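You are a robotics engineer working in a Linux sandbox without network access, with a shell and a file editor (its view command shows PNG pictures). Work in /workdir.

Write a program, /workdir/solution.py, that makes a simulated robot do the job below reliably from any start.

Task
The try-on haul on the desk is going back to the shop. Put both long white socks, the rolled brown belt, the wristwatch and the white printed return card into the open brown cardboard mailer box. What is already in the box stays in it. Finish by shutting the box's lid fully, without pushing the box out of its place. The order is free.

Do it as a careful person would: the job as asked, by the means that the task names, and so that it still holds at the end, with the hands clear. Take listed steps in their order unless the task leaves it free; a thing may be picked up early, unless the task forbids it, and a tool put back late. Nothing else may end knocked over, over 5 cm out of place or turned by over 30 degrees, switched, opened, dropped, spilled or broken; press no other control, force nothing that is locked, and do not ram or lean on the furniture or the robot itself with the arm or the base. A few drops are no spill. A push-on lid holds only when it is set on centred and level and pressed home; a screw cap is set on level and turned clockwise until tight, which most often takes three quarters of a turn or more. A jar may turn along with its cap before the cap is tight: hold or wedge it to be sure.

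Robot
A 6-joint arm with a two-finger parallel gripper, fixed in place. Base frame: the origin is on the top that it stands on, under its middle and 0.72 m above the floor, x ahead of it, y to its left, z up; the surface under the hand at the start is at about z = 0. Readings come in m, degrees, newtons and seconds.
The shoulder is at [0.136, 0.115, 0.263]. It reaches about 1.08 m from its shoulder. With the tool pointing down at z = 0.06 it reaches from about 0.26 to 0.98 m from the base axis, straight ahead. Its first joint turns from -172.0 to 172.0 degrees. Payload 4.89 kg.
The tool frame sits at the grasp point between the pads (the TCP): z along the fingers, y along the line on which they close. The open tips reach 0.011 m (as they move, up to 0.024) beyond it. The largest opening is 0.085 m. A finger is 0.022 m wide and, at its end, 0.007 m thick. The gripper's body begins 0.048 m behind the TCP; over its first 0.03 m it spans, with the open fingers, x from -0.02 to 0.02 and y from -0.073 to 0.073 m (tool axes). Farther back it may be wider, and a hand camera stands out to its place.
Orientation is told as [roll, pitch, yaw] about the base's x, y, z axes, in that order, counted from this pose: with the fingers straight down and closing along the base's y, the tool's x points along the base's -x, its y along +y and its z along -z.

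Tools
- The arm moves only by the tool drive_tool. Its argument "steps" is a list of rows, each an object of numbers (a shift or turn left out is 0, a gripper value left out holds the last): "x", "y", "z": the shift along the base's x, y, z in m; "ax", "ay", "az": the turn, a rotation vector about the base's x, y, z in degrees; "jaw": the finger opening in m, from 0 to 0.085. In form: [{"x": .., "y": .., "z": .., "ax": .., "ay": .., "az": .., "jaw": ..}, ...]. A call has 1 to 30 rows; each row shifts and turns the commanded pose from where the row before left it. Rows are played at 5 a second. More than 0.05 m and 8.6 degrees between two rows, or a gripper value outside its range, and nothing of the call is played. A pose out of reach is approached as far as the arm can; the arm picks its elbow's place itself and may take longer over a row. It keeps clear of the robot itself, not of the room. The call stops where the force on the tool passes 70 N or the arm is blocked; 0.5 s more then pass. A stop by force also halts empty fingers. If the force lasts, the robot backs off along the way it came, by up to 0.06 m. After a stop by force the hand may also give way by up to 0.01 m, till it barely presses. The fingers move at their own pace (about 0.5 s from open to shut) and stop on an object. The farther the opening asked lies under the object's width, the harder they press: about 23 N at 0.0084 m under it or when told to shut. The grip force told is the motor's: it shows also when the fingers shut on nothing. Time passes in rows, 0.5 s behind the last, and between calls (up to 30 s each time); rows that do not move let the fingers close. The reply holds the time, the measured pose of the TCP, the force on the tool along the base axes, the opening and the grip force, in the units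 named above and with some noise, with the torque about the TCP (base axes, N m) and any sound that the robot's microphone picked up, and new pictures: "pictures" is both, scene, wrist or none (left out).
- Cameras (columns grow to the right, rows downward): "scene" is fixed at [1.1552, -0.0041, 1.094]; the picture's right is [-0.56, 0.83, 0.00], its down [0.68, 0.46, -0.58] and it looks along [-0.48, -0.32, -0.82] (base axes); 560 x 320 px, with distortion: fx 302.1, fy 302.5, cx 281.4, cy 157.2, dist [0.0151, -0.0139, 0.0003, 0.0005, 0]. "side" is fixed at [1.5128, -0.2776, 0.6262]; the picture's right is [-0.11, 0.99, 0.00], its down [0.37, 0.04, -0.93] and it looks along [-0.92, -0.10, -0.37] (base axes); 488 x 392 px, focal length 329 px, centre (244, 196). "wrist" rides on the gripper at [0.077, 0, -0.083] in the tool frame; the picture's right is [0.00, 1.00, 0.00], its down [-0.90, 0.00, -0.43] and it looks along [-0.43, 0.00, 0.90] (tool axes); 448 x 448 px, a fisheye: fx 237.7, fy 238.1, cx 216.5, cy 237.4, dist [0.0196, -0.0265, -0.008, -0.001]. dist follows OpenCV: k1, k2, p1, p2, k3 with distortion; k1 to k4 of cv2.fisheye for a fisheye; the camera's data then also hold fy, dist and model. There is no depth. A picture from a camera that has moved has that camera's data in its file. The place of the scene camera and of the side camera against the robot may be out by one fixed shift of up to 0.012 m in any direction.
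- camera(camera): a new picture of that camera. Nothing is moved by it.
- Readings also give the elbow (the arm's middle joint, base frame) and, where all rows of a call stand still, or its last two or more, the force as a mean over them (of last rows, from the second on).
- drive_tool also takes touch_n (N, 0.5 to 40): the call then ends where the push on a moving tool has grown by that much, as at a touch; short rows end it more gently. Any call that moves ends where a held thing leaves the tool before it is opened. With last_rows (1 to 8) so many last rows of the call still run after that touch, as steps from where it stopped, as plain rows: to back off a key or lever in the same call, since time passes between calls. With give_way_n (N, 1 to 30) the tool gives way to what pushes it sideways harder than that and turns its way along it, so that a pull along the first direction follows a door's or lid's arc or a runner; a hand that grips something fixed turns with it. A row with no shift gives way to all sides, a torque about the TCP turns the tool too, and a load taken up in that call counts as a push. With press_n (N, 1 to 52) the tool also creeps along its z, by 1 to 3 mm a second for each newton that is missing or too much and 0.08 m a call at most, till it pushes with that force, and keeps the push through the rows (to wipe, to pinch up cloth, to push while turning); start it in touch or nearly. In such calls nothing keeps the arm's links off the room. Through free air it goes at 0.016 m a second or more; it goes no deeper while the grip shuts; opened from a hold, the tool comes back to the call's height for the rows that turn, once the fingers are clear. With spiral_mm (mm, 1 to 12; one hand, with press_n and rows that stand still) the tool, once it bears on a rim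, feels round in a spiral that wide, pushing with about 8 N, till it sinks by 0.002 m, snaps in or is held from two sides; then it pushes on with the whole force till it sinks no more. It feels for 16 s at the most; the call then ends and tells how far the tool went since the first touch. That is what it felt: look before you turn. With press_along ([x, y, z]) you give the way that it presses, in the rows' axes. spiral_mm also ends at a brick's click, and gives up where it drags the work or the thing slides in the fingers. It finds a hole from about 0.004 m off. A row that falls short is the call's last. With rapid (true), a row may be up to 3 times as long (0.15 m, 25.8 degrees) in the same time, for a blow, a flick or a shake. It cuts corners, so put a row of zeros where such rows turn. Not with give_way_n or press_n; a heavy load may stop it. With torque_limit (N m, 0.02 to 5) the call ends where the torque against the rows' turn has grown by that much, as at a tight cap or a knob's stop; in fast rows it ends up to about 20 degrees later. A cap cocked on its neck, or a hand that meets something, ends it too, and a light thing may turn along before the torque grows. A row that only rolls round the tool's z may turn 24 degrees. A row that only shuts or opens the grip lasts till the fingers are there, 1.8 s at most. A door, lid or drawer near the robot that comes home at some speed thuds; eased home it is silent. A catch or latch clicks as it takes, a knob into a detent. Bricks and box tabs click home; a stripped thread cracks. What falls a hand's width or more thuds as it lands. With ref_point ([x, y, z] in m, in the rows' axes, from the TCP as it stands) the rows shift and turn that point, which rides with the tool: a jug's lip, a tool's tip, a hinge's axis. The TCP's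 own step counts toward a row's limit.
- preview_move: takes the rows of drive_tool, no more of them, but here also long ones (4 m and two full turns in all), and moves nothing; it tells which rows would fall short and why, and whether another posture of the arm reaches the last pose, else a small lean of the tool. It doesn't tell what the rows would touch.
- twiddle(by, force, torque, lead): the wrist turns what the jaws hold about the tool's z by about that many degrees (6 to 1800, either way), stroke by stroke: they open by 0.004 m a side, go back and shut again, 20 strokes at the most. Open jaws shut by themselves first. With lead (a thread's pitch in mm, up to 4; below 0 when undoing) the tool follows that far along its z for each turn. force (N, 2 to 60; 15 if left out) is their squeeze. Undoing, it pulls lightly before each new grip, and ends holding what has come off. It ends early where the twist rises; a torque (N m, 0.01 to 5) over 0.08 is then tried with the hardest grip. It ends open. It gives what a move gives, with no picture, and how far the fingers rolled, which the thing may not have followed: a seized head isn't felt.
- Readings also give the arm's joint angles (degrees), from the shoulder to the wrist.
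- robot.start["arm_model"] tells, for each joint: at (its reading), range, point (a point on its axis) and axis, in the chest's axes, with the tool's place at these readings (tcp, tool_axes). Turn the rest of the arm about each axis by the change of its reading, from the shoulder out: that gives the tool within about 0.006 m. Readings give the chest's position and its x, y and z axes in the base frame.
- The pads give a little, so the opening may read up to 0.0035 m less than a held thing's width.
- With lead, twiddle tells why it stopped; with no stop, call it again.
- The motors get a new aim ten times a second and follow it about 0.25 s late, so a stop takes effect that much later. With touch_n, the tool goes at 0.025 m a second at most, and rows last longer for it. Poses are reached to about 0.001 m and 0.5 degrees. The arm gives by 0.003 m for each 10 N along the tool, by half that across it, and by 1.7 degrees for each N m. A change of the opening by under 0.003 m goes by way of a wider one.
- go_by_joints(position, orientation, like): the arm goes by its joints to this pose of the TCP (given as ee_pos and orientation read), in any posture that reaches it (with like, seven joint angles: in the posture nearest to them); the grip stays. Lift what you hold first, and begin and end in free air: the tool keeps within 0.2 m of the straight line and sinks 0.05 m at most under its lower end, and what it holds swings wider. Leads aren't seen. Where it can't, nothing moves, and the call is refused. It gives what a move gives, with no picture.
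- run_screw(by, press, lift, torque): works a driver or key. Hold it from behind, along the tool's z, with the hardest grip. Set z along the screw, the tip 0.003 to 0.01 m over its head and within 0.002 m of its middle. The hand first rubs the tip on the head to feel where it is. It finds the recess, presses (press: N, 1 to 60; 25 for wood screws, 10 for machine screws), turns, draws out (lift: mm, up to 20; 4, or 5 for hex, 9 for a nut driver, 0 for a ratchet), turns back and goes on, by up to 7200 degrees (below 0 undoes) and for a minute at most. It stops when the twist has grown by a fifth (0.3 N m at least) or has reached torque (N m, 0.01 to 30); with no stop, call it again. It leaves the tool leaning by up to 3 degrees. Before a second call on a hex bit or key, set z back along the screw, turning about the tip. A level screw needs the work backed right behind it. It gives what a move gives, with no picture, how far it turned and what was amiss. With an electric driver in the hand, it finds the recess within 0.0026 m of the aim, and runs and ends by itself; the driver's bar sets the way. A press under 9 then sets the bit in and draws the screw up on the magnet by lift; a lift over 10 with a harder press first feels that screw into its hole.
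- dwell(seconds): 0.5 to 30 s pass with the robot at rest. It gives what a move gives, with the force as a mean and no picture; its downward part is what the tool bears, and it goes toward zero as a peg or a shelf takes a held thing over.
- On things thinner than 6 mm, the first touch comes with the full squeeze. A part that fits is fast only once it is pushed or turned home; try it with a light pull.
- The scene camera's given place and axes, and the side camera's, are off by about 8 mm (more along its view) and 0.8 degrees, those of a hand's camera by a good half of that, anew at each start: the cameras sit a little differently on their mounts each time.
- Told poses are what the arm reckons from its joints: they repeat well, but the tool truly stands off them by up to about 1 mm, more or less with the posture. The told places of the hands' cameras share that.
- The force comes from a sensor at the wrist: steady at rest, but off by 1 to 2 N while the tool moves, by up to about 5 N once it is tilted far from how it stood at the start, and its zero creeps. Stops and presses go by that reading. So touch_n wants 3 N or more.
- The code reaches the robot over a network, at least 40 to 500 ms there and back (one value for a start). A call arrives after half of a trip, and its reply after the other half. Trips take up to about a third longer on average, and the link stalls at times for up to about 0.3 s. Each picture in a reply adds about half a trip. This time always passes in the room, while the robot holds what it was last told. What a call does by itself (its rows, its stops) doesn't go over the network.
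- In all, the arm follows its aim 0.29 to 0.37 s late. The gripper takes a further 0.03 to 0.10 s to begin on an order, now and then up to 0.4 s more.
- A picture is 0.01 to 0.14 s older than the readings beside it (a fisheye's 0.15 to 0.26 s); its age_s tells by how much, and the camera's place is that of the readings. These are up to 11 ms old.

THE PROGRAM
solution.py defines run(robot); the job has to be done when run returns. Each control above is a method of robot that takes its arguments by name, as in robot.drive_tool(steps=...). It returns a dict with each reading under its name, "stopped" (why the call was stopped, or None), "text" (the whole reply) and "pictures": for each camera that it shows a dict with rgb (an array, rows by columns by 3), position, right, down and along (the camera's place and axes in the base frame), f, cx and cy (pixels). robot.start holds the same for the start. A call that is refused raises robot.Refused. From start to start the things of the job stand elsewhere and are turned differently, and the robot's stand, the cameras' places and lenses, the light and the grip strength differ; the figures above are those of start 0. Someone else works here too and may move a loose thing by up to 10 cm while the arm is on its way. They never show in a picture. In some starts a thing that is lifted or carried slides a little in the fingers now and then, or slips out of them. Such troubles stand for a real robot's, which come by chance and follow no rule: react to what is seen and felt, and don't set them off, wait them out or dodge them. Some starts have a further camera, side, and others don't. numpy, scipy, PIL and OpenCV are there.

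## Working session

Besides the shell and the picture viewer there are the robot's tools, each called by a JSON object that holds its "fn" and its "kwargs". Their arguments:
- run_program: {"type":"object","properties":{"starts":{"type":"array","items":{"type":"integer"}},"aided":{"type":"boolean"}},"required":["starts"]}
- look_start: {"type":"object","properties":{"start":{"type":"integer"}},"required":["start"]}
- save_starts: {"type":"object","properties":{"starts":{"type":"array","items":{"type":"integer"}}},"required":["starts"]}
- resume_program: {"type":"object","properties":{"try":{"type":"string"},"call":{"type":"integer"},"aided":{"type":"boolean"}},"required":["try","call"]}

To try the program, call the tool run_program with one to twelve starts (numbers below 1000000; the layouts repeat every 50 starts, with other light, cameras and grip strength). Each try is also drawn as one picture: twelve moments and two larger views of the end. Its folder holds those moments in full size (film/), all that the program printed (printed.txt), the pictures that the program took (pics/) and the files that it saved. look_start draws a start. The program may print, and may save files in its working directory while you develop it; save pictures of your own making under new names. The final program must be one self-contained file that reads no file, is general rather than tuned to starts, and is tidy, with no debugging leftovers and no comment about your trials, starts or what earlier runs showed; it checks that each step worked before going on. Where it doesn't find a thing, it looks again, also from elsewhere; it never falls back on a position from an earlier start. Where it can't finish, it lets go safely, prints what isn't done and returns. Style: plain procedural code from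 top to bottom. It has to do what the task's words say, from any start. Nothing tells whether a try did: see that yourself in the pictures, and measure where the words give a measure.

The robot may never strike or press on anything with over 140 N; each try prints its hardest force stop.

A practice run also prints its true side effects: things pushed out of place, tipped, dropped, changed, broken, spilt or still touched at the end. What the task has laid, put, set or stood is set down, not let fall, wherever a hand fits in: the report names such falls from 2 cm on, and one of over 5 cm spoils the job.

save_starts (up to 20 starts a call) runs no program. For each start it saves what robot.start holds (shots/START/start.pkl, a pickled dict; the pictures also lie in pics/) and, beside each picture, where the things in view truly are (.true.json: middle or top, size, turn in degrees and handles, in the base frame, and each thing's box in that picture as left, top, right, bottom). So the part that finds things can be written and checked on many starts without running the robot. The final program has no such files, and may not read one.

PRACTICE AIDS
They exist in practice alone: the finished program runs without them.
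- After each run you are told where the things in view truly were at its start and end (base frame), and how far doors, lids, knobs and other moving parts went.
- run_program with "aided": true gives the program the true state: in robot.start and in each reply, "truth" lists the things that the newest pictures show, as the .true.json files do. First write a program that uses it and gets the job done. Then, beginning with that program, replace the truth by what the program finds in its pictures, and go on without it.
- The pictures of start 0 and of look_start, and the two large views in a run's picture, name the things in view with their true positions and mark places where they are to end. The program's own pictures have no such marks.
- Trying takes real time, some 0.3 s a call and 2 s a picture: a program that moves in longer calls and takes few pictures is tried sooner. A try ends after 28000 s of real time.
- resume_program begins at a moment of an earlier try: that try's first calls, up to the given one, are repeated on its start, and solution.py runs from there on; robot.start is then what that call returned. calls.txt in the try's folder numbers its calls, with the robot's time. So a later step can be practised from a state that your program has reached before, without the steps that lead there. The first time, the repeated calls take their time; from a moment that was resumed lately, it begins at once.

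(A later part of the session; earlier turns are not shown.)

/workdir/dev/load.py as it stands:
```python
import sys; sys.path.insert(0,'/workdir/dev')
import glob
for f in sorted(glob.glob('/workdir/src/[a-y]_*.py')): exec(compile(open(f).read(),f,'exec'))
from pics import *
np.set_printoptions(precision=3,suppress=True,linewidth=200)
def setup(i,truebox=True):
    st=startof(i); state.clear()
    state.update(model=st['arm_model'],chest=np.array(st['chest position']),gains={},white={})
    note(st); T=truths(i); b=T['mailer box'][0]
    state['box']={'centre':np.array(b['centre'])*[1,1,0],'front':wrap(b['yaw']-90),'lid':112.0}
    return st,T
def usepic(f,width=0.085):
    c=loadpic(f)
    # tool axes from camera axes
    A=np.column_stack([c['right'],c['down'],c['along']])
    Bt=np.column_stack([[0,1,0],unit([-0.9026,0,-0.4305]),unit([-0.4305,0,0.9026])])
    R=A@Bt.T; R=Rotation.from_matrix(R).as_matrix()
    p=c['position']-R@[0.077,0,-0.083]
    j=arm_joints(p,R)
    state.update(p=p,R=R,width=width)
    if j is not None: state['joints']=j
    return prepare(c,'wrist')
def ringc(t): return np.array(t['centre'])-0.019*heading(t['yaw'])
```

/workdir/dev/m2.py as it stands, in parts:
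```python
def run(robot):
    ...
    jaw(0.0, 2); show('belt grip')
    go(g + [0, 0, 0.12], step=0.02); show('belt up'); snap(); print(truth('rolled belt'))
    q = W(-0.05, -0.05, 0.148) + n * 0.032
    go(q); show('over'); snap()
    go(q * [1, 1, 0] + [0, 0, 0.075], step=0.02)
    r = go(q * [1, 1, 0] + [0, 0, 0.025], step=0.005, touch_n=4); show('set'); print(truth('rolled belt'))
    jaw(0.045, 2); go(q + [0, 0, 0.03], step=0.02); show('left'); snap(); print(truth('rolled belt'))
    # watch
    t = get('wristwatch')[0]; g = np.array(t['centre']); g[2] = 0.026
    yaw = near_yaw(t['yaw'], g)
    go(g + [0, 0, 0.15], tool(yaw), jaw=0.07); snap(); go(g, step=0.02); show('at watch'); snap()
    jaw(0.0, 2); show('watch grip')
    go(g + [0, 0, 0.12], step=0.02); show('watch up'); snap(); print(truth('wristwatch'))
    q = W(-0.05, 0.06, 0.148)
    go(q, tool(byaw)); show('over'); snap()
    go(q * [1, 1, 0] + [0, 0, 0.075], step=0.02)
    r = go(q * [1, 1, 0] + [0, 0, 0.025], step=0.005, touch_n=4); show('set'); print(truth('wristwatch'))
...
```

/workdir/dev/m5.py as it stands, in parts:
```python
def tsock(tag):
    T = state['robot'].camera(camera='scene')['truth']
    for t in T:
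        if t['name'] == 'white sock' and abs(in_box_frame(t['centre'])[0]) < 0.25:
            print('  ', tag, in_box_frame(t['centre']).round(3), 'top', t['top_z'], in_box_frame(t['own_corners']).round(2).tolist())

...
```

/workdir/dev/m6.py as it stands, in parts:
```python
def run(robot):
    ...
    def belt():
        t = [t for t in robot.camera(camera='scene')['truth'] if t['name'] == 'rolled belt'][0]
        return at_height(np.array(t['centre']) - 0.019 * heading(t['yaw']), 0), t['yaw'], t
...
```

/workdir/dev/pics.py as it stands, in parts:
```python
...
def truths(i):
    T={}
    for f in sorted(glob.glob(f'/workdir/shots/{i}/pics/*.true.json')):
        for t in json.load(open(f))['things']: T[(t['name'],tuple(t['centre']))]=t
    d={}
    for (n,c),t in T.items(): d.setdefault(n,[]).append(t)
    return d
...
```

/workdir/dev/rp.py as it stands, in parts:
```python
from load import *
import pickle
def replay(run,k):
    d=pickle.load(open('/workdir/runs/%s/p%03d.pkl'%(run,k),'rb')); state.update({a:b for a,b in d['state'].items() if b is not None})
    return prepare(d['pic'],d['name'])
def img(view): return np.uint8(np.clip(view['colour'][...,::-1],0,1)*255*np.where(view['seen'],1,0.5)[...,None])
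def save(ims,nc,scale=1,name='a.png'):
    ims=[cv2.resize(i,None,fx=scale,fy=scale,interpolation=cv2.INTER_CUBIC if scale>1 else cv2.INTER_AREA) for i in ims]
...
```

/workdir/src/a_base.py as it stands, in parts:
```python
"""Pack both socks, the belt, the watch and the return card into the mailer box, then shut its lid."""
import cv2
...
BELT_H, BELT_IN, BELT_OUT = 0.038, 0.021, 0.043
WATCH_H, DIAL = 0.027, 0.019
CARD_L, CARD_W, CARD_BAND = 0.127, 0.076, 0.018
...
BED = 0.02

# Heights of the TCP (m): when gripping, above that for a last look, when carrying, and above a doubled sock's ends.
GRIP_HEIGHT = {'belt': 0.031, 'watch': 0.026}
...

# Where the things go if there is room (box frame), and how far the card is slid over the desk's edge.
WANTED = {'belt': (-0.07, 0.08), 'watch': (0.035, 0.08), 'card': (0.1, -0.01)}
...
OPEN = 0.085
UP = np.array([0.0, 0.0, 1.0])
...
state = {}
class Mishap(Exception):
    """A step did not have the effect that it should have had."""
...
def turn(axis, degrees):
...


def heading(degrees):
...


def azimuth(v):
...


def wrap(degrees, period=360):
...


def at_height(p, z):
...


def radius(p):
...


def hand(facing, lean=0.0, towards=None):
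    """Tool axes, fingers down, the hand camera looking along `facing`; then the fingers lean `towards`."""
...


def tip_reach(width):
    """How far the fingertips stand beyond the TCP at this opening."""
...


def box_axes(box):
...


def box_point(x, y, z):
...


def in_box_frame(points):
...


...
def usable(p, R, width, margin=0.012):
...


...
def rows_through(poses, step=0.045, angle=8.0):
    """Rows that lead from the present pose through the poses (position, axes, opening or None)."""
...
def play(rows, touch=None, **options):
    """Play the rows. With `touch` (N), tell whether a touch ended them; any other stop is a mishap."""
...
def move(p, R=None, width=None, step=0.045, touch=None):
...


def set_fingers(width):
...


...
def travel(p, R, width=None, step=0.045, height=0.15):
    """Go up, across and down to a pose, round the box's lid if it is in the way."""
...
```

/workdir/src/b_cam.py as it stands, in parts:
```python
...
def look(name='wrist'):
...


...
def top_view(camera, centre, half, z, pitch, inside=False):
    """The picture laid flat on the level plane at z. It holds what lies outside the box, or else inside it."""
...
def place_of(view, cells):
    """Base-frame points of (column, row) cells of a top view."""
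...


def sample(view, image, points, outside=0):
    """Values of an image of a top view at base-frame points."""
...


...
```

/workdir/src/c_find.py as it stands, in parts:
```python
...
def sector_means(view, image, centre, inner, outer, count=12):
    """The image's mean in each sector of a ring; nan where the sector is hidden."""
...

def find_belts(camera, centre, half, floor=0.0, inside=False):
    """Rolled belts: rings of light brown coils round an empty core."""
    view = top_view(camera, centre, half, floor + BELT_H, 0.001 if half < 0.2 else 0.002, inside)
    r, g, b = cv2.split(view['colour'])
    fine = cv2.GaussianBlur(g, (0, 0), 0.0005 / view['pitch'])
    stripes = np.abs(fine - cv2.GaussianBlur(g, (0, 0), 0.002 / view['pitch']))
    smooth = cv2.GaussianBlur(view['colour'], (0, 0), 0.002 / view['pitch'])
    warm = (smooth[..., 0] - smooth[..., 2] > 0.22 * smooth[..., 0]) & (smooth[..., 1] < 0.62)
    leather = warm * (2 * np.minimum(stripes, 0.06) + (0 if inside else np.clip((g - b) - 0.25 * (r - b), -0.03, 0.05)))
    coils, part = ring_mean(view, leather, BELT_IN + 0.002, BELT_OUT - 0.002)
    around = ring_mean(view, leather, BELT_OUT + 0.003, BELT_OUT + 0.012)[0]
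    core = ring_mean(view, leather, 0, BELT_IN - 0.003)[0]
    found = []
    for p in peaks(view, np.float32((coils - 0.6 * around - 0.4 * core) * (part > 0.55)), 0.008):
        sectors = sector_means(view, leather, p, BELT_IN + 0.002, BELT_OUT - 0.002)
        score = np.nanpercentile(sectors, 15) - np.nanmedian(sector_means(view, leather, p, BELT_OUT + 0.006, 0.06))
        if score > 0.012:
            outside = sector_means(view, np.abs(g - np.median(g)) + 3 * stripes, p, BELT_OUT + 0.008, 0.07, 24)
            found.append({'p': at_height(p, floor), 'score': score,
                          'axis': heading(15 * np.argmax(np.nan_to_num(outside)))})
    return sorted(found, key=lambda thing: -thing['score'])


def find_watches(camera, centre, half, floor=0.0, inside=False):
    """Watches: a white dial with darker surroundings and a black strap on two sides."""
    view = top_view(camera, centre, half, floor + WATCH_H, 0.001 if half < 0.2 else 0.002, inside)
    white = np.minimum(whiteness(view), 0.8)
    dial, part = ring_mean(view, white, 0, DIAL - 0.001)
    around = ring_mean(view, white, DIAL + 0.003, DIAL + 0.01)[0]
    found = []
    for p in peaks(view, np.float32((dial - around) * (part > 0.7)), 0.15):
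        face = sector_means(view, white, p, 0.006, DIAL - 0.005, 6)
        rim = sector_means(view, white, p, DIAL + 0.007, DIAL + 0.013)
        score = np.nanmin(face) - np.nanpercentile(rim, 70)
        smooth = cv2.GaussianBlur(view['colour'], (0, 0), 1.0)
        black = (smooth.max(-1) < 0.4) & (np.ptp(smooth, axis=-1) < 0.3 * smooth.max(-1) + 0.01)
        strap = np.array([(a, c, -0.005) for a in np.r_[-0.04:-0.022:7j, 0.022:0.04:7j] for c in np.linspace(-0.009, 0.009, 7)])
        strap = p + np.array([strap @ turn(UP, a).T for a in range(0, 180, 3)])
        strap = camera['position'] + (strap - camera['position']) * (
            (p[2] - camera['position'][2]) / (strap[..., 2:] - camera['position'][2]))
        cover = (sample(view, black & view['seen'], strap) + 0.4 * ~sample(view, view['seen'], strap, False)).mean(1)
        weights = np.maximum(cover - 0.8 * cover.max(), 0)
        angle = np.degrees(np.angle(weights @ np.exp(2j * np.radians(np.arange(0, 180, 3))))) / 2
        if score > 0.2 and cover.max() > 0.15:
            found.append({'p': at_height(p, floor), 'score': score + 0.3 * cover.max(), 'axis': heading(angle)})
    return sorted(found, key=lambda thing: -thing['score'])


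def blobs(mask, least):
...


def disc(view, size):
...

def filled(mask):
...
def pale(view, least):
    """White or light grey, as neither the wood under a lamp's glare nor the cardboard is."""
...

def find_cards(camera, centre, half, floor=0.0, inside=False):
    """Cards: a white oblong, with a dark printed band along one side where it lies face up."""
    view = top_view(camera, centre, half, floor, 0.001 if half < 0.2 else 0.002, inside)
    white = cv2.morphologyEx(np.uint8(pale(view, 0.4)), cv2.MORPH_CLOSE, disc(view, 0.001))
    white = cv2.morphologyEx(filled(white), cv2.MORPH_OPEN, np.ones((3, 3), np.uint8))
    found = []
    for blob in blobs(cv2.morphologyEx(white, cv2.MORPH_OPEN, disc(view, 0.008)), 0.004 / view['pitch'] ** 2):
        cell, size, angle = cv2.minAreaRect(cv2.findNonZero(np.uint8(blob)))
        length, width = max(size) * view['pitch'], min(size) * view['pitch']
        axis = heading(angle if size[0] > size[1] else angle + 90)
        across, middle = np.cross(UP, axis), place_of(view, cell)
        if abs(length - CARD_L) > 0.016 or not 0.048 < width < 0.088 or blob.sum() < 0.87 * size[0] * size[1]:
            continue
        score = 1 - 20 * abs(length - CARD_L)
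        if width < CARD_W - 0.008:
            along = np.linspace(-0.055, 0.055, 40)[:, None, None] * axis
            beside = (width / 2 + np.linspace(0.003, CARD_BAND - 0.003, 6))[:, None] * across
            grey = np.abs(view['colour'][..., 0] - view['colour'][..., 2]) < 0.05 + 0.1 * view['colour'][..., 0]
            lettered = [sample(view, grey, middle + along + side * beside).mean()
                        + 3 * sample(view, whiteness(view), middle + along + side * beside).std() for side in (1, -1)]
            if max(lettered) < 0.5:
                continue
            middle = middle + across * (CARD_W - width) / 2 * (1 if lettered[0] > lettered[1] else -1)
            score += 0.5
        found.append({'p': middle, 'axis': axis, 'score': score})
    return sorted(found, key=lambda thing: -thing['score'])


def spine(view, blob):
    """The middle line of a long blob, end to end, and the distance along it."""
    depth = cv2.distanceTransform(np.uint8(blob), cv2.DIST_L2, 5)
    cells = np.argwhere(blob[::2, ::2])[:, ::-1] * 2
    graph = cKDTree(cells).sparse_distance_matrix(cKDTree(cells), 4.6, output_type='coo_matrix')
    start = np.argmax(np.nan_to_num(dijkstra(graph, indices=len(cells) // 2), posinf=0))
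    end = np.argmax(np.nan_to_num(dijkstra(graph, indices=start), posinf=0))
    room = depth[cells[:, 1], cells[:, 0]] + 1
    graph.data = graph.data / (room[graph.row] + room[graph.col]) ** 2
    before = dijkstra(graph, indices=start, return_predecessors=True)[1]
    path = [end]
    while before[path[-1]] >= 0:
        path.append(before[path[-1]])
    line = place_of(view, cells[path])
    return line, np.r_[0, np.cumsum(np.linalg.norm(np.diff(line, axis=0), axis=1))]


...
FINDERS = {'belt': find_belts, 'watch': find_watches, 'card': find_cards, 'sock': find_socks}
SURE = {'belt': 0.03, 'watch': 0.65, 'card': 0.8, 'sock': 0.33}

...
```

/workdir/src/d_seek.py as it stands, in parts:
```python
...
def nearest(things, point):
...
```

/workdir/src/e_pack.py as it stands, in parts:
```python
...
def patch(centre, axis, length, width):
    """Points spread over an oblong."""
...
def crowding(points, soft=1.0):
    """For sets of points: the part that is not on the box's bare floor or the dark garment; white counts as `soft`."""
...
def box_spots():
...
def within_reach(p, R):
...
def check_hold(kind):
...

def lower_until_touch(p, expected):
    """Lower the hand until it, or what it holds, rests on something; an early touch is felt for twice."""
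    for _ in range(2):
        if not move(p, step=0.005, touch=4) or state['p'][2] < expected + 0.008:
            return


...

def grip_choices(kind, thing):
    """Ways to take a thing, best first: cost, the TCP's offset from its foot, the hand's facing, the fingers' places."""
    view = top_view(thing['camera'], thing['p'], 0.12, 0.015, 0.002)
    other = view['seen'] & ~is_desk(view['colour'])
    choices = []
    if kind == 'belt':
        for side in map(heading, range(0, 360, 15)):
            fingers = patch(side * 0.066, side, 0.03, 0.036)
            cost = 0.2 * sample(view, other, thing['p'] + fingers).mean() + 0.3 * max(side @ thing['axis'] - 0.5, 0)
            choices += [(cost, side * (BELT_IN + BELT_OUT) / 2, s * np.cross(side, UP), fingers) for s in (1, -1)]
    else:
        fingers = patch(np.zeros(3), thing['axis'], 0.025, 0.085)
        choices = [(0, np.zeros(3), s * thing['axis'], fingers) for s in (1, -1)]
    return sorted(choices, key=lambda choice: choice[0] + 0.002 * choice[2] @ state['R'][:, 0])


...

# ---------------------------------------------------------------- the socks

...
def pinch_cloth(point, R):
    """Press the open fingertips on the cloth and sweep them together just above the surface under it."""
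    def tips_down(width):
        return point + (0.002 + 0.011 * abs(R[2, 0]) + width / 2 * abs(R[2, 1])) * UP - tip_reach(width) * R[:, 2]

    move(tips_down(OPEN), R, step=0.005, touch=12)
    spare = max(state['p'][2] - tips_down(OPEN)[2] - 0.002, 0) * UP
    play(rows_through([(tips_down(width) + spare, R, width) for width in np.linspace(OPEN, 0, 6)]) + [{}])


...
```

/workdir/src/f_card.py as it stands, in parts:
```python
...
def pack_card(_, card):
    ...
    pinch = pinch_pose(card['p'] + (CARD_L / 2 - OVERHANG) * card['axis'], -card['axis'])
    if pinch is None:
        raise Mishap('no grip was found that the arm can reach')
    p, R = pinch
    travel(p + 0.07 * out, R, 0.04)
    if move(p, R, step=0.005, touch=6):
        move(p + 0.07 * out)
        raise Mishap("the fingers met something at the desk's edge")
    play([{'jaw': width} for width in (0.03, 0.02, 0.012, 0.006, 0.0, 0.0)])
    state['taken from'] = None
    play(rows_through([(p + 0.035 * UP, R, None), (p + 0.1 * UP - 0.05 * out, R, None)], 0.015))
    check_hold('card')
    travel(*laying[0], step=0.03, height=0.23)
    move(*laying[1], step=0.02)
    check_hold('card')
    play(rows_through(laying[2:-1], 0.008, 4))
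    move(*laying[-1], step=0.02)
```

View /workdir/dev/a.png

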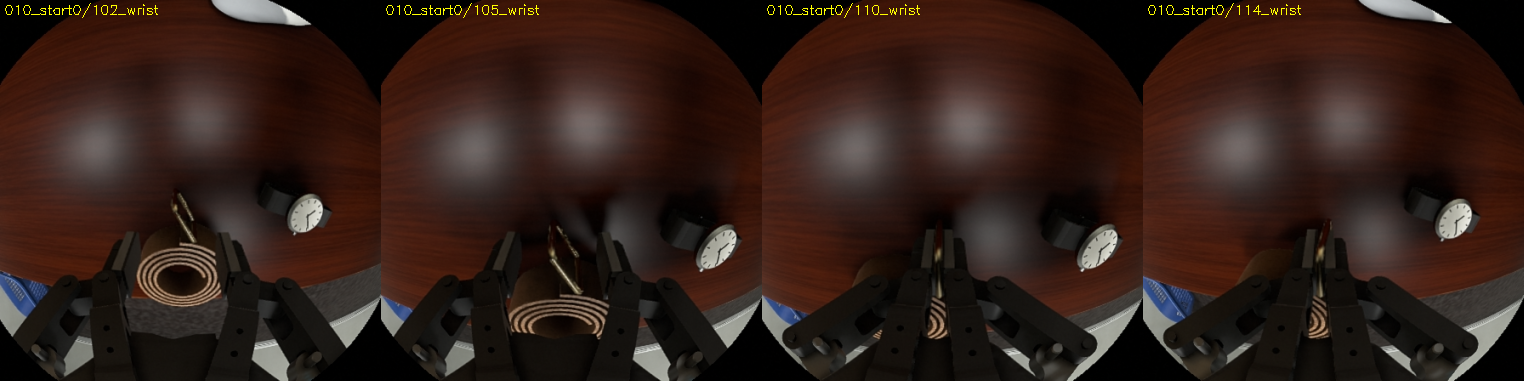

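View /workdir/dev/b.png

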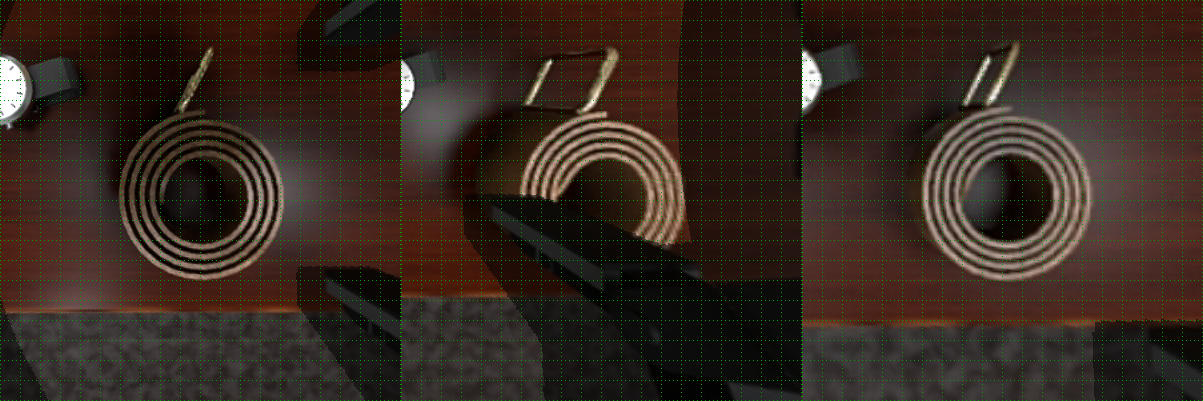

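```bash
cd /workdir; python3 - <<'E'
p='/workdir/src/c_find.py'; s=open(p).read()
a=s.index("            outside = sector_means(view, np.abs(g - np.median(g))"); b=s.index("    return sorted(found",a)
s=s[:a]+"""            found.append({'p': at_height(p, floor), 'score': score, **find_buckle(camera, view, p)})
"""+s[b:]
s=s.replace('''def find_belts(''','''def seen_at(view, camera, points):
    """Where points above or below its plane show in a top view."""
    rays = points - camera['position']
    return camera['position'] + rays * (view['points'][0, 0, 2] - camera['position'][2]) / rays[..., 2:]


def find_buckle(camera, view, middle):
    """The upright brass frame that stands off a belt's roll at a slant: its foot, its direction and how clear it is."""
    _, g, b = cv2.split(view['colour'])
    brass = np.minimum(cv2.morphologyEx(g - 0.4 * b, cv2.MORPH_TOPHAT, disc(view, 0.004)), 0.12)
    brass = cv2.GaussianBlur(brass, (0, 0), 0.0012 / view['pitch'])
    fits = []
    for slant in (BUCKLE_SLANT, -BUCKLE_SLANT):
        for angle in range(0, 360, 2):
            foot, axis = middle + (BELT_OUT + 0.001) * heading(angle), heading(angle + slant)
            bar = foot + np.r_[np.linspace(0.008, BUCKLE, 10), np.linspace(0.01, 0.025, 10) + BUCKLE][:, None] * axis
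            top, bottom = (sample(view, brass * view['seen'], seen_at(view, camera, bar - z * UP)) for z in (0.002, 0.035))
            score = np.percentile(top[:10], 30) + top[:10].mean() + 0.5 * bottom[:10].mean() - top[10:].mean()
            fits.append((score * (1 if slant > 0 else 0.85), foot - middle, axis))
    clear, foot, axis = max(fits, key=lambda fit: fit[0])
    return {'buckle': foot, 'axis': axis, 'clear': clear}


def find_belts(''')
s=s.replace("""        strap = p + np.array([strap @ turn(UP, a).T for a in range(0, 180, 3)])
        strap = camera['position'] + (strap - camera['position']) * (
            (p[2] - camera['position'][2]) / (strap[..., 2:] - camera['position'][2]))
""","""        strap = seen_at(view, camera, p + np.array([strap @ turn(UP, a).T for a in range(0, 180, 3)]))
""")
a=s.index("def find_cards("); b=s.index("def spine(")
s=s[:a]+'''def longest_run(values, flags):
    """The first and the last value of the longest stretch of set flags."""
    edges = np.flatnonzero(np.diff(np.r_[0, flags, 0])).reshape(-1, 2)
    if not len(edges):
        return 0.0, 0.0
    first, end = edges[np.argmax(edges[:, 1] - edges[:, 0])]
    return values[first], values[end - 1]


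def find_cards(camera, centre, half, floor=0.0, inside=False):
    """Cards: a white oblong, with a dark lettered band along one side where it lies face up."""
    view = top_view(camera, centre, half, floor, 0.001 if half < 0.2 else 0.002, inside)
    white = filled(pale(view, 0.45))
    found = []
    for blob in blobs(cv2.morphologyEx(white, cv2.MORPH_OPEN, disc(view, 0.01)), 0.004 / view['pitch'] ** 2):
        cell, size, angle = cv2.minAreaRect(cv2.findNonZero(np.uint8(blob)))
        length = max(size) * view['pitch']
        axis = heading(angle if size[0] > size[1] else angle + 90)
        across, middle = np.cross(UP, axis), place_of(view, cell)
        offsets = np.arange(-0.07, 0.07, 0.001)
        points = middle + offsets[:, None, None] * across + np.linspace(-0.47, 0.47, 60)[:, None] * length * axis
        low, high = longest_run(offsets, sample(view, white, points).mean(1) > 0.93)
        if abs(length - CARD_L) > 0.016 or not 0.048 < high - low < 0.086 or min(size) * view['pitch'] > 0.088:
            continue
        score, missing = 1 - 10 * abs(length - CARD_L), max(CARD_W - (high - low), 0)
        if missing > 0.01:
            red, _, blue = cv2.split(view['colour'])
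            printed = sample(view, np.float32(red - blue < 0.03 + 0.15 * red) + white, points).mean(1)
            below, above = (printed[np.abs(offsets - band) < CARD_BAND / 3].mean()
                            for band in (low - CARD_BAND / 2, high + CARD_BAND / 2))
            if max(below, above) < 0.6:
                continue
            low, high = (low - missing, high) if below > above else (low, high + missing)
            score += 0.5
        found.append({'p': middle + (low + high) / 2 * across, 'axis': axis, 'score': score})
    return sorted(found, key=lambda thing: -thing['score'])


'''+s[b:]
open(p,'w').write(s)
p='/workdir/src/a_base.py'; s=open(p).read()
s=s.replace("WATCH_H, DIAL","BUCKLE, BUCKLE_SLANT = 0.034, 41\nWATCH_H, DIAL",1)
open(p,'w').write(s)
E
cat > dev/t.py <<'E'
from rp import *
import glob
for run,i in (('009_start0',0),('009_start2',2)):
    T=truths(i); tb=T['rolled belt'][0]; tc=T['return card'][0]; rc=np.array(tb['centre'])-0.0165*heading(tb['yaw'])
    sb=sc=''
    for k in range(3,len(glob.glob('/workdir/runs/%s/p*.pkl'%run))+1):
        c=replay(run,k)
        for f in find_belts(c,rc,0.15)[:1]:
            sb+=' | %d z%.2f s%.3f %.0fmm a%.0f %s c%.2f'%(k,state['p'][2],f['score'],1000*radius(f['p']-rc),wrap(azimuth(f['axis'])-tb['yaw']-26.6),'+' if np.cross(f['buckle'],f['axis'])[2]>0 else '-',f['clear'])
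        for f in find_cards(c,np.array(tc['centre']),0.17):
            sc+=' | %d z%.2f s%.2f %.0fmm a%.0f'%(k,state['p'][2],f['score'],1000*radius(f['p']-tc['centre']),wrap(azimuth(f['axis'])-azimuth(np.subtract(*tc['own_corners'][:2])),180))
    print(sb); print(sc)
E
cd dev; python3 t.py
```

```text
 | 3 z0.38 s0.044 6mm a2 + c0.27 | 5 z0.28 s0.084 10mm a4 + c0.27 | 8 z0.28 s0.084 9mm a2 + c0.27 | 11 z0.16 s0.045 5mm a4 + c0.26 | 12 z0.08 s0.077 1mm a2 + c0.25 | 13 z0.16 s0.017 7mm a2 + c0.26 | 14 z0.32 s0.026 28mm a20 + c0.07 | 15 z0.16 s0.037 5mm a2 + c0.27 | 16 z0.08 s0.089 4mm a2 + c0.26 | 17 z0.16 s0.030 10mm a4 + c0.27 | 18 z0.08 s0.103 48mm a4 + c0.20 | 19 z0.16 s0.042 50mm a4 + c0.24 | 20 z0.08 s0.116 55mm a2 + c0.25 | 21 z0.16 s0.062 50mm a6 + c0.27 | 22 z0.08 s0.094 47mm a0 + c0.22 | 23 z0.16 s0.085 49mm a4 + c0.28 | 24 z0.08 s0.110 51mm a4 + c0.22 | 25 z0.16 s0.106 47mm a2 + c0.25 | 26 z0.06 s0.094 59mm a144 + c0.09 | 29 z0.32 s0.053 48mm a4 + c0.27 | 30 z0.32 s0.101 42mm a2 + c0.25 | 34 z0.38 s0.050 44mm a6 + c0.26
 | 3 z0.38 s1.49 120mm a87 | 3 z0.38 s1.49 5mm a-1 | 14 z0.32 s1.48 5mm a-0 | 28 z0.16 s1.49 6mm a-0 | 29 z0.32 s1.48 5mm a-1 | 31 z0.32 s1.48 7mm a-1 | 32 z0.32 s1.47 5mm a-0 | 34 z0.38 s1.49 5mm a-1
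 | 3 z0.38 s0.018 8mm a-11 + c0.11 | 4 z0.25 s0.071 1mm a-103 + c0.02 | 5 z0.28 s0.025 4mm a1 + c0.23 | 7 z0.25 s0.068 1mm a-117 + c0.02 | 8 z0.28 s0.027 4mm a1 + c0.26 | 10 z0.25 s0.060 1mm a-119 + c0.02 | 11 z0.16 s0.100 6mm a-5 + c0.23 | 12 z0.16 s0.101 6mm a-5 + c0.23 | 13 z0.08 s0.095 5mm a-3 + c0.26 | 14 z0.16 s0.093 7mm a-5 + c0.25 | 15 z0.08 s0.102 4mm a-7 + c0.20 | 16 z0.16 s0.100 5mm a-5 + c0.25 | 17 z0.08 s0.086 6mm a-1 + c0.27 | 18 z0.16 s0.096 7mm a-3 + c0.24 | 19 z0.08 s0.100 5mm a-9 + c0.24 | 20 z0.16 s0.102 6mm a-5 + c0.22 | 21 z0.08 s0.090 6mm a-1 + c0.27 | 22 z0.16 s0.025 29mm a-177 - c0.02 | 24 z0.25 s0.056 1mm a-111 + c0.02 | 26 z0.32 s0.033 14mm a-5 + c0.15 | 29 z0.32 s0.030 9mm a1 + c0.18 | 32 z0.32 s0.022 11mm a-1 + c0.21 | 35 z0.32 s0.030 11mm a-1 + c0.19 | 38 z0.32 s0.030 15mm a-5 + c0.15 | 41 z0.32 s0.033 16mm a-5 + c0.18 | 43 z0.38 s0.025 8mm a-9 + c0.14
 | 3 z0.38 s1.45 9mm a-0 | 25 z0.16 s1.42 4mm a0 | 26 z0.32 s1.42 20mm a-0 | 27 z0.06 s1.38 5mm a-0 | 28 z0.16 s1.42 4mm a0 | 29 z0.32 s1.41 20mm a0 | 30 z0.06 s1.37 5mm a-0 | 31 z0.16 s1.42 4mm a0 | 32 z0.32 s1.42 20mm a0 | 33 z0.06 s1.38 5mm a-0 | 34 z0.16 s1.42 4mm a0 | 35 z0.32 s1.42 20mm a0 | 36 z0.06 s1.38 5mm a-0 | 37 z0.16 s1.42 4mm a0 | 38 z0.32 s1.42 20mm a-0 | 39 z0.06 s1.38 5mm a-0 | 40 z0.16 s1.42 4mm a0 | 41 z0.32 s0.91 15mm a-0 | 42 z0.06 s1.37 5mm a-1 | 43 z0.38 s1.44 10mm a-0
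```

```bash
cd /workdir; python3 - <<'E'
p='/workdir/src/e_pack.py'; s=open(p).read()
a=s.index("def grip_choices("); b=s.index("# ---------------------------------------------------------------- the socks")
s=s[:a]+'''def tips_at(aim, R, width, height):
    """The TCP on the tool's axis through `aim` that has the lowest corner of a fingertip at this height."""
    lowest = -tip_reach(width) * R[2, 2] + 0.011 * abs(R[2, 0]) + (width / 2 + 0.006) * abs(R[2, 1])
    return aim + R[:, 2] * (height + lowest - aim[2]) / R[2, 2]


def rigid_poses(kind, thing, R):
    """The TCP for the last look, above the grip and at the grip: on the belt's buckle or across the watch's case."""
    aim, floor = thing['p'] + 0.021 * UP, thing['p'][2]
    last_look = tips_at(aim, R, OPEN, floor + HEIGHT[kind] + 0.012)
    if kind == 'belt':
        aim = aim + thing['buckle'] + (0.026 + 0.014 * abs(R[:, 2] @ thing['axis'])) * thing['axis']
    return (last_look, tips_at(aim, R, APPROACH[kind], floor + HEIGHT[kind] + 0.012),
            tips_at(aim, R, APPROACH[kind] - 0.025, floor + 0.004))


def footprint(kind, thing):
    """Points under the thing and under the fingers that hold it, counted from its middle."""
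    if kind == 'belt':
        return np.vstack([patch(np.zeros(3), thing['axis'], 0.08, 0.08),
                          patch(thing['buckle'] + 0.024 * thing['axis'], thing['axis'], 0.03, 0.05)])
    return np.vstack([patch(np.zeros(3), thing['axis'], 0.09, 0.04), patch(np.zeros(3), thing['axis'], 0.025, 0.08)])


def best_landing(kind, points, offset, R):
    """Where in the box a held thing can be set down level: cost, TCP and tool axes."""
    spots, turns = box_spots(), [turn(UP, angle) for angle in range(0, 360, 15)]
    cost = 0.3 * crowding(np.array([spots[:, None] + points @ about.T for about in turns]))
    cost += np.linalg.norm(spots - box_point(*WANTED[kind], BED), axis=1)
    cost += [np.where(within_reach(spots + about @ offset, about @ R), 0, 9) for about in turns]
    for index in np.argsort(cost, axis=None)[:300]:
        k, spot = np.unravel_index(index, cost.shape)
        p, axes = spots[spot] + turns[k] @ offset, turns[k] @ R
        if usable(p - 0.015 * UP, axes, RELEASE[kind]) and usable(at_height(p, CARRY), axes, RELEASE[kind]):
            return cost[k, spot], p, axes
    return None


def plan_rigid(kind, thing):
    """The hand's axes for the grip, and the landing, that need the least lean and meet the fewest things."""
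    plans = []
    for lean in (0, 8, 16, 24, 32):
        if plans and min(plan[0] for plan in plans) < 0.015 + 0.001 * lean:
            break
        choices = [hand(s * thing['axis'], lean, turn(UP, angle) @ thing['axis'])
                   for s in (1, -1) for angle in range(0, 360 if lean else 1, 30)]
        for R in sorted(choices, key=lambda R: abs(R[2, 1]) - 0.01 * R[:, 0] @ state['R'][:, 0]):
            last_look, above, grip = rigid_poses(kind, thing, R)
            stops = (grip, APPROACH[kind]), (last_look, OPEN), (at_height(grip, CARRY), APPROACH[kind])
            if within_reach(grip, R) and all(usable(p, R, width, 0.01) for p, width in stops):
                level = Rotation.align_vectors([at_height(R[:, 1], 0)], [R[:, 1]])[0].as_matrix()
                landing = best_landing(kind, footprint(kind, thing), level @ (grip - thing['p']), level @ R)
                if landing:
                    plans.append((landing[0] + 0.001 * lean + 0.2 * abs(R[2, 1]), R, landing[1], landing[2]))
                break
    if not plans:
        raise Mishap('no grip was found that the arm can reach')
    return min(plans, key=lambda plan: plan[0])[1:]


def pack_rigid(kind, thing):
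    """Look once more from just above the thing, take it, carry it over the wall and set it down by touch."""
    for _ in range(3):
        R, landing, landing_axes = plan_rigid(kind, thing)
        last_look = rigid_poses(kind, thing, R)[0]
        travel(last_look + 0.025 * UP, R, OPEN)
        if move(last_look, R, step=0.005, touch=8):
            raise Mishap('the fingers met something above it')
        floor = thing['p'][2]
        found = FINDERS[kind](look(), thing['p'], 0.15, floor, floor > 0)
        before, thing = thing, nearest([one for one in found if one['score'] > 0.7 * SURE[kind]], thing['p'])
        if thing is None or radius(thing['p'] - before['p']) > 0.02:
            raise Mishap('it is no longer where it was')
        if abs(thing['axis'] @ before['axis']) > 0.985:
            break
    _, above, grip = rigid_poses(kind, thing, R)
    move(above, R, APPROACH[kind], step=0.03)
    if move(grip, R, step=0.005, touch=5):
        raise Mishap('a finger came down on something')
    state['taken from'] = grip, R
    close_fingers()
    check_hold(kind)
    move(grip + 0.04 * UP, step=0.015)
    check_hold(kind)
    travel(at_height(landing, CARRY), landing_axes, step=0.03, height=CARRY)
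    move(landing + 0.035 * UP, landing_axes, step=0.02)
    lower_until_touch(landing - (BED + 0.005) * UP, landing[2])
    check_hold(kind)
    set_fingers(RELEASE[kind])
    state['taken from'] = None
    move(state['p'] - 0.05 * landing_axes[:, 2], step=0.02)


'''+s[b:]
s=s.replace('''def lower_until_touch(''','''def close_fingers():
    play([{'jaw': float(width)} for width in np.linspace(state['width'], 0, 6)[1:]] + [{}])


def lower_until_touch(''')
s=s.replace('''    def tips_down(width):
        return point + (0.002 + 0.011 * abs(R[2, 0]) + width / 2 * abs(R[2, 1])) * UP - tip_reach(width) * R[:, 2]

    move(tips_down(OPEN), R, step=0.005, touch=12)
    spare = max(state['p'][2] - tips_down(OPEN)[2] - 0.002, 0) * UP
    play(rows_through([(tips_down(width) + spare, R, width) for width in np.linspace(OPEN, 0, 6)]) + [{}])
''','''    low = tips_at(point, R, OPEN, point[2] + 0.002)
    move(low, R, step=0.005, touch=12)
    height = point[2] + max(state['p'][2] - low[2], 0.002)
    play(rows_through([(tips_at(point, R, width, height), R, width) for width in np.linspace(OPEN, 0, 6)]) + [{}])
''')
open(p,'w').write(s)
p='/workdir/src/a_base.py'; s=open(p).read()
a=s.index("# Heights of the TCP"); b=s.index("# Where the things go")
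s=s[:a]+'''HEIGHT = {'belt': BELT_H, 'watch': WATCH_H}

# How high the TCP goes to carry a thing over the wall, and how far a doubled sock hangs under it (m).
CARRY, HANG = 0.17, 0.19

# Finger openings (m) on the way down to a thing, that show a good hold, and that let it go.
APPROACH = {'belt': 0.036, 'watch': 0.072}
HELD_WIDTH = {'belt': (0.0015, 0.022), 'watch': (0.015, 0.05), 'sock': (0.002, 0.04), 'card': (0.0007, 0.005)}
RELEASE = {'belt': 0.022, 'watch': 0.062}

'''+s[b:]
open(p,'w').write(s)
p='/workdir/src/c_find.py'; s=open(p).read()
s=s.replace("""        if score > 0.012:
            found.append({'p': at_height(p, floor), 'score': score, **find_buckle(camera, view, p)})
""","""        if score > 0.008:
            clear, foot, axis = find_buckle(camera, view, p)
            found.append({'p': at_height(p, floor), 'score': score + 0.25 * clear, 'buckle': foot, 'axis': axis})
""")
s=s.replace("""    clear, foot, axis = max(fits, key=lambda fit: fit[0])
    return {'buckle': foot, 'axis': axis, 'clear': clear}
""","""    return max(fits, key=lambda fit: fit[0])
""").replace("its foot, its direction and how clear it is.","how clear it is, its foot and its direction.")
s=s.replace("SURE = {'belt': 0.03,","SURE = {'belt': 0.06,")
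s=s.replace("""        if abs(length - CARD_L) > 0.016 or not 0.048 < high - low < 0.086 or min(size) * view['pitch'] > 0.088:
            continue
        score, missing = 1 - 10 * abs(length - CARD_L), max(CARD_W - (high - low), 0)
""","""        if abs(length - CARD_L) > 0.02 or not 0.38 < (high - low) / length < 0.68 or min(size) > 0.7 * max(size):
            continue
        score, missing = 1 - 8 * abs(length - CARD_L), max(CARD_W / CARD_L * length - (high - low), 0)
""")
open(p,'w').write(s)
p='/workdir/src/f_card.py'; s=open(p).read()
s=s.replace("    play([{'jaw': width} for width in (0.03, 0.02, 0.012, 0.006, 0.0, 0.0)])\n","    close_fingers()\n")
open(p,'w').write(s)
E
cat > dev/t.py <<'E'
from rp import *
import time
c=replay('009_start2',10); box2=state['box']; B2=box_axes(box2); c2=c
import copy
rng=np.random.default_rng(0)
def moved(c,box):
    B=box_axes(box); M=B@B2.T; d=dict(c)
    for k in ('right','down','along'): d[k]=M@c[k]
    d['position']=box['centre']+M@(c['position']-box2['centre']); return d
for i in range(40):
    st,T=setup(i); state['inside']=moved(c2,state['box']); B=box_axes(state['box'])
    tb=T['rolled belt'][0]; tw=T['wristwatch'][0]; s='%2d'%i
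    for kind,th in (('belt',{'p':at_height(np.array(tb['centre'])-0.0165*heading(tb['yaw']),0),'axis':heading(tb['yaw']+26.6),'buckle':0.044*heading(tb['yaw']-14.3)}),('watch',{'p':at_height(tw['centre'],0),'axis':heading(tw['yaw'])})):
        t=time.time()
        try:
            R,L,LR=plan_rigid(kind,th)
            s+=' | %s r%.2f lean%2.0f side%2.0f to %s %.1fs'%(kind,radius(th['p']),np.degrees(np.arccos(min(1,-R[2,2]))),np.degrees(np.arcsin(abs(R[2,1]))),in_box_frame(L)[:2].round(2),time.time()-t)
        except Mishap as m: s+=' | %s r%.2f FAIL %s'%(kind,radius(th['p']),in_box_frame(th['p']))
    print(s)
E
cd dev; python3 t.py
```

```text
 0 | belt r0.64 lean 0 side 0 to [-0.13  0.07] 0.4s | watch r0.52 lean 0 side 0 to [0.04 0.09] 0.1s
 1 | belt r0.74 lean 0 side 0 to [-0.01  0.11] 0.6s | watch r0.57 lean 0 side 0 to [0.03 0.1 ] 0.1s
 2 | belt r0.81 lean 0 side 0 to [-0.02  0.09] 2.1s | watch r0.58 lean16 side 0 to [0.03 0.1 ] 1.8s
 3 | belt r0.84 lean 0 side 0 to [-0.   0.1] 0.3s | watch r0.58 lean 8 side 0 to [0.04 0.09] 0.3s
 4 | belt r0.43 lean 0 side 0 to [-0.14  0.08] 0.3s | watch r0.46 lean 0 side 0 to [0.04 0.09] 0.1s
 5 | belt r0.52 lean 0 side 0 to [-0.    0.09] 0.3s | watch r0.34 lean 8 side 0 to [0.04 0.09] 0.1s
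 6 | belt r0.76 lean 0 side 0 to [0.01 0.09] 0.3s | watch r0.49 lean 0 side 0 to [0.03 0.09] 0.1s
 7 | belt r0.87 lean 8 side 0 to [-0.14  0.08] 0.3s | watch r0.23 lean 8 side 0 to [0.04 0.09] 0.1s
 8 | belt r0.76 lean 0 side 0 to [-0.13  0.08] 0.3s | watch r0.44 lean 0 side 0 to [0.04 0.09] 0.1s
 9 | belt r0.69 lean 0 side 0 to [-0.01  0.1 ] 0.3s | watch r0.42 lean 0 side 0 to [0.04 0.09] 0.1s
10 | belt r0.60 lean 0 side 0 to [-0.13  0.07] 0.3s | watch r0.34 lean 0 side 0 to [0.04 0.09] 0.1s
11 | belt r0.73 lean 0 side 0 to [-0.01  0.1 ] 0.3s | watch r0.45 lean 8 side 0 to [0.04 0.09] 0.4s
12 | belt r0.79 lean 0 side 0 to [0.01 0.09] 1.4s | watch r0.48 lean 8 side 0 to [0.04 0.09] 0.3s
13 | belt r0.86 lean 8 side 0 to [-0.14  0.08] 0.3s | watch r0.44 lean16 side 0 to [0.03 0.1 ] 1.9s
14 | belt r0.68 lean 0 side 0 to [0.01 0.09] 0.4s | watch r0.32 lean 0 side 0 to [0.03 0.09] 0.1s
15 | belt r0.78 lean 0 side 0 to [-0.14  0.08] 0.3s | watch r0.39 lean 0 side 0 to [0.04 0.09] 0.1s
16 | belt r0.65 lean 0 side 0 to [-0.    0.09] 0.3s | watch r0.37 lean 0 side 0 to [0.04 0.09] 0.1s
17 | belt r0.77 lean 0 side 0 to [-0.13  0.08] 0.3s | watch r0.62 lean 0 side 0 to [0.04 0.09] 0.1s
18 | belt r0.66 lean 0 side 0 to [0.01 0.09] 1.0s | watch r0.33 lean 0 side 0 to [0.02 0.1 ] 0.3s
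19 | belt r0.91 lean 0 side 0 to [-0.   0.1] 0.4s | watch r0.35 lean 0 side 0 to [0.04 0.09] 0.1s
20 | belt r0.77 lean 0 side 0 to [-0.01  0.1 ] 0.3s | watch r0.32 lean 0 side 0 to [0.04 0.09] 0.1s
21 | belt r0.87 lean 0 side 0 to [-0.    0.09] 1.7s | watch r0.53 lean 0 side 0 to [0.03 0.09] 0.1s
22 | belt r0.59 lean 0 side 0 to [-0.14  0.08] 0.4s | watch r0.62 lean 0 side 0 to [0.04 0.09] 0.1s
23 | belt r0.75 lean 0 side 0 to [-0.14  0.08] 0.4s | watch r0.56 lean 0 side 0 to [0.04 0.09] 0.1s
24 | belt r0.57 lean 0 side 0 to [0.   0.09] 0.3s | watch r0.28 lean 8 side 0 to [0.03 0.09] 0.1s
25 | belt r0.51 lean 0 side 0 to [0.   0.09] 0.4s | watch r0.33 lean 0 side 0 to [0.04 0.09] 0.1s
26 | belt r0.88 lean16 side 0 to [-0.01  0.11] 0.3s | watch r0.39 lean 0 side 0 to [0.03 0.1 ] 0.1s
27 | belt r0.92 lean 0 side 0 to [-0.13  0.07] 0.3s | watch r0.34 lean 0 side 0 to [0.04 0.09] 0.1s
28 | belt r0.81 lean 0 side 0 to [-0.14  0.08] 0.3s | watch r0.57 lean 0 side 0 to [0.04 0.09] 0.1s
29 | belt r0.59 lean 0 side 0 to [-0.    0.09] 0.3s | watch r0.44 lean 0 side 0 to [0.03 0.1 ] 0.1s
30 | belt r0.77 lean 0 side 0 to [-0.01  0.1 ] 0.3s | watch r0.37 lean 0 side 0 to [0.04 0.09] 0.1s
31 | belt r0.79 lean 0 side 0 to [0.01 0.09] 0.4s | watch r0.47 lean 0 side 0 to [0.04 0.09] 0.1s
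32 | belt r0.74 lean 0 side 0 to [0.   0.09] 0.3s | watch r0.54 lean 0 side 0 to [0.03 0.1 ] 0.1s
33 | belt r0.90 lean 8 side 0 to [-0.01  0.11] 0.3s | watch r0.56 lean 0 side 0 to [0.04 0.09] 0.1s
34 | belt r0.89 lean 0 side 0 to [-0.    0.09] 1.2s | watch r0.51 lean 0 side 0 to [0.03 0.09] 0.1s
35 | belt r0.79 lean 0 side 0 to [-0.02  0.09] 2.1s | watch r0.59 lean16 side 0 to [0.03 0.1 ] 2.2s
36 | belt r0.82 lean 0 side 0 to [-0.13  0.08] 0.3s | watch r0.66 lean 0 side 0 to [0.03 0.09] 0.1s
37 | belt r0.73 lean 0 side 0 to [-0.    0.09] 0.3s | watch r0.45 lean 0 side 0 to [0.03 0.1 ] 0.1s
38 | belt r0.70 lean 0 side 0 to [0.01 0.09] 0.7s | watch r0.49 lean 0 side 0 to [0.02 0.1 ] 0.3s
39 | belt r0.71 lean 0 side 0 to [-0.   0.1] 0.3s | watch r0.48 lean 8 side 0 to [0.04 0.09] 0.3s
```

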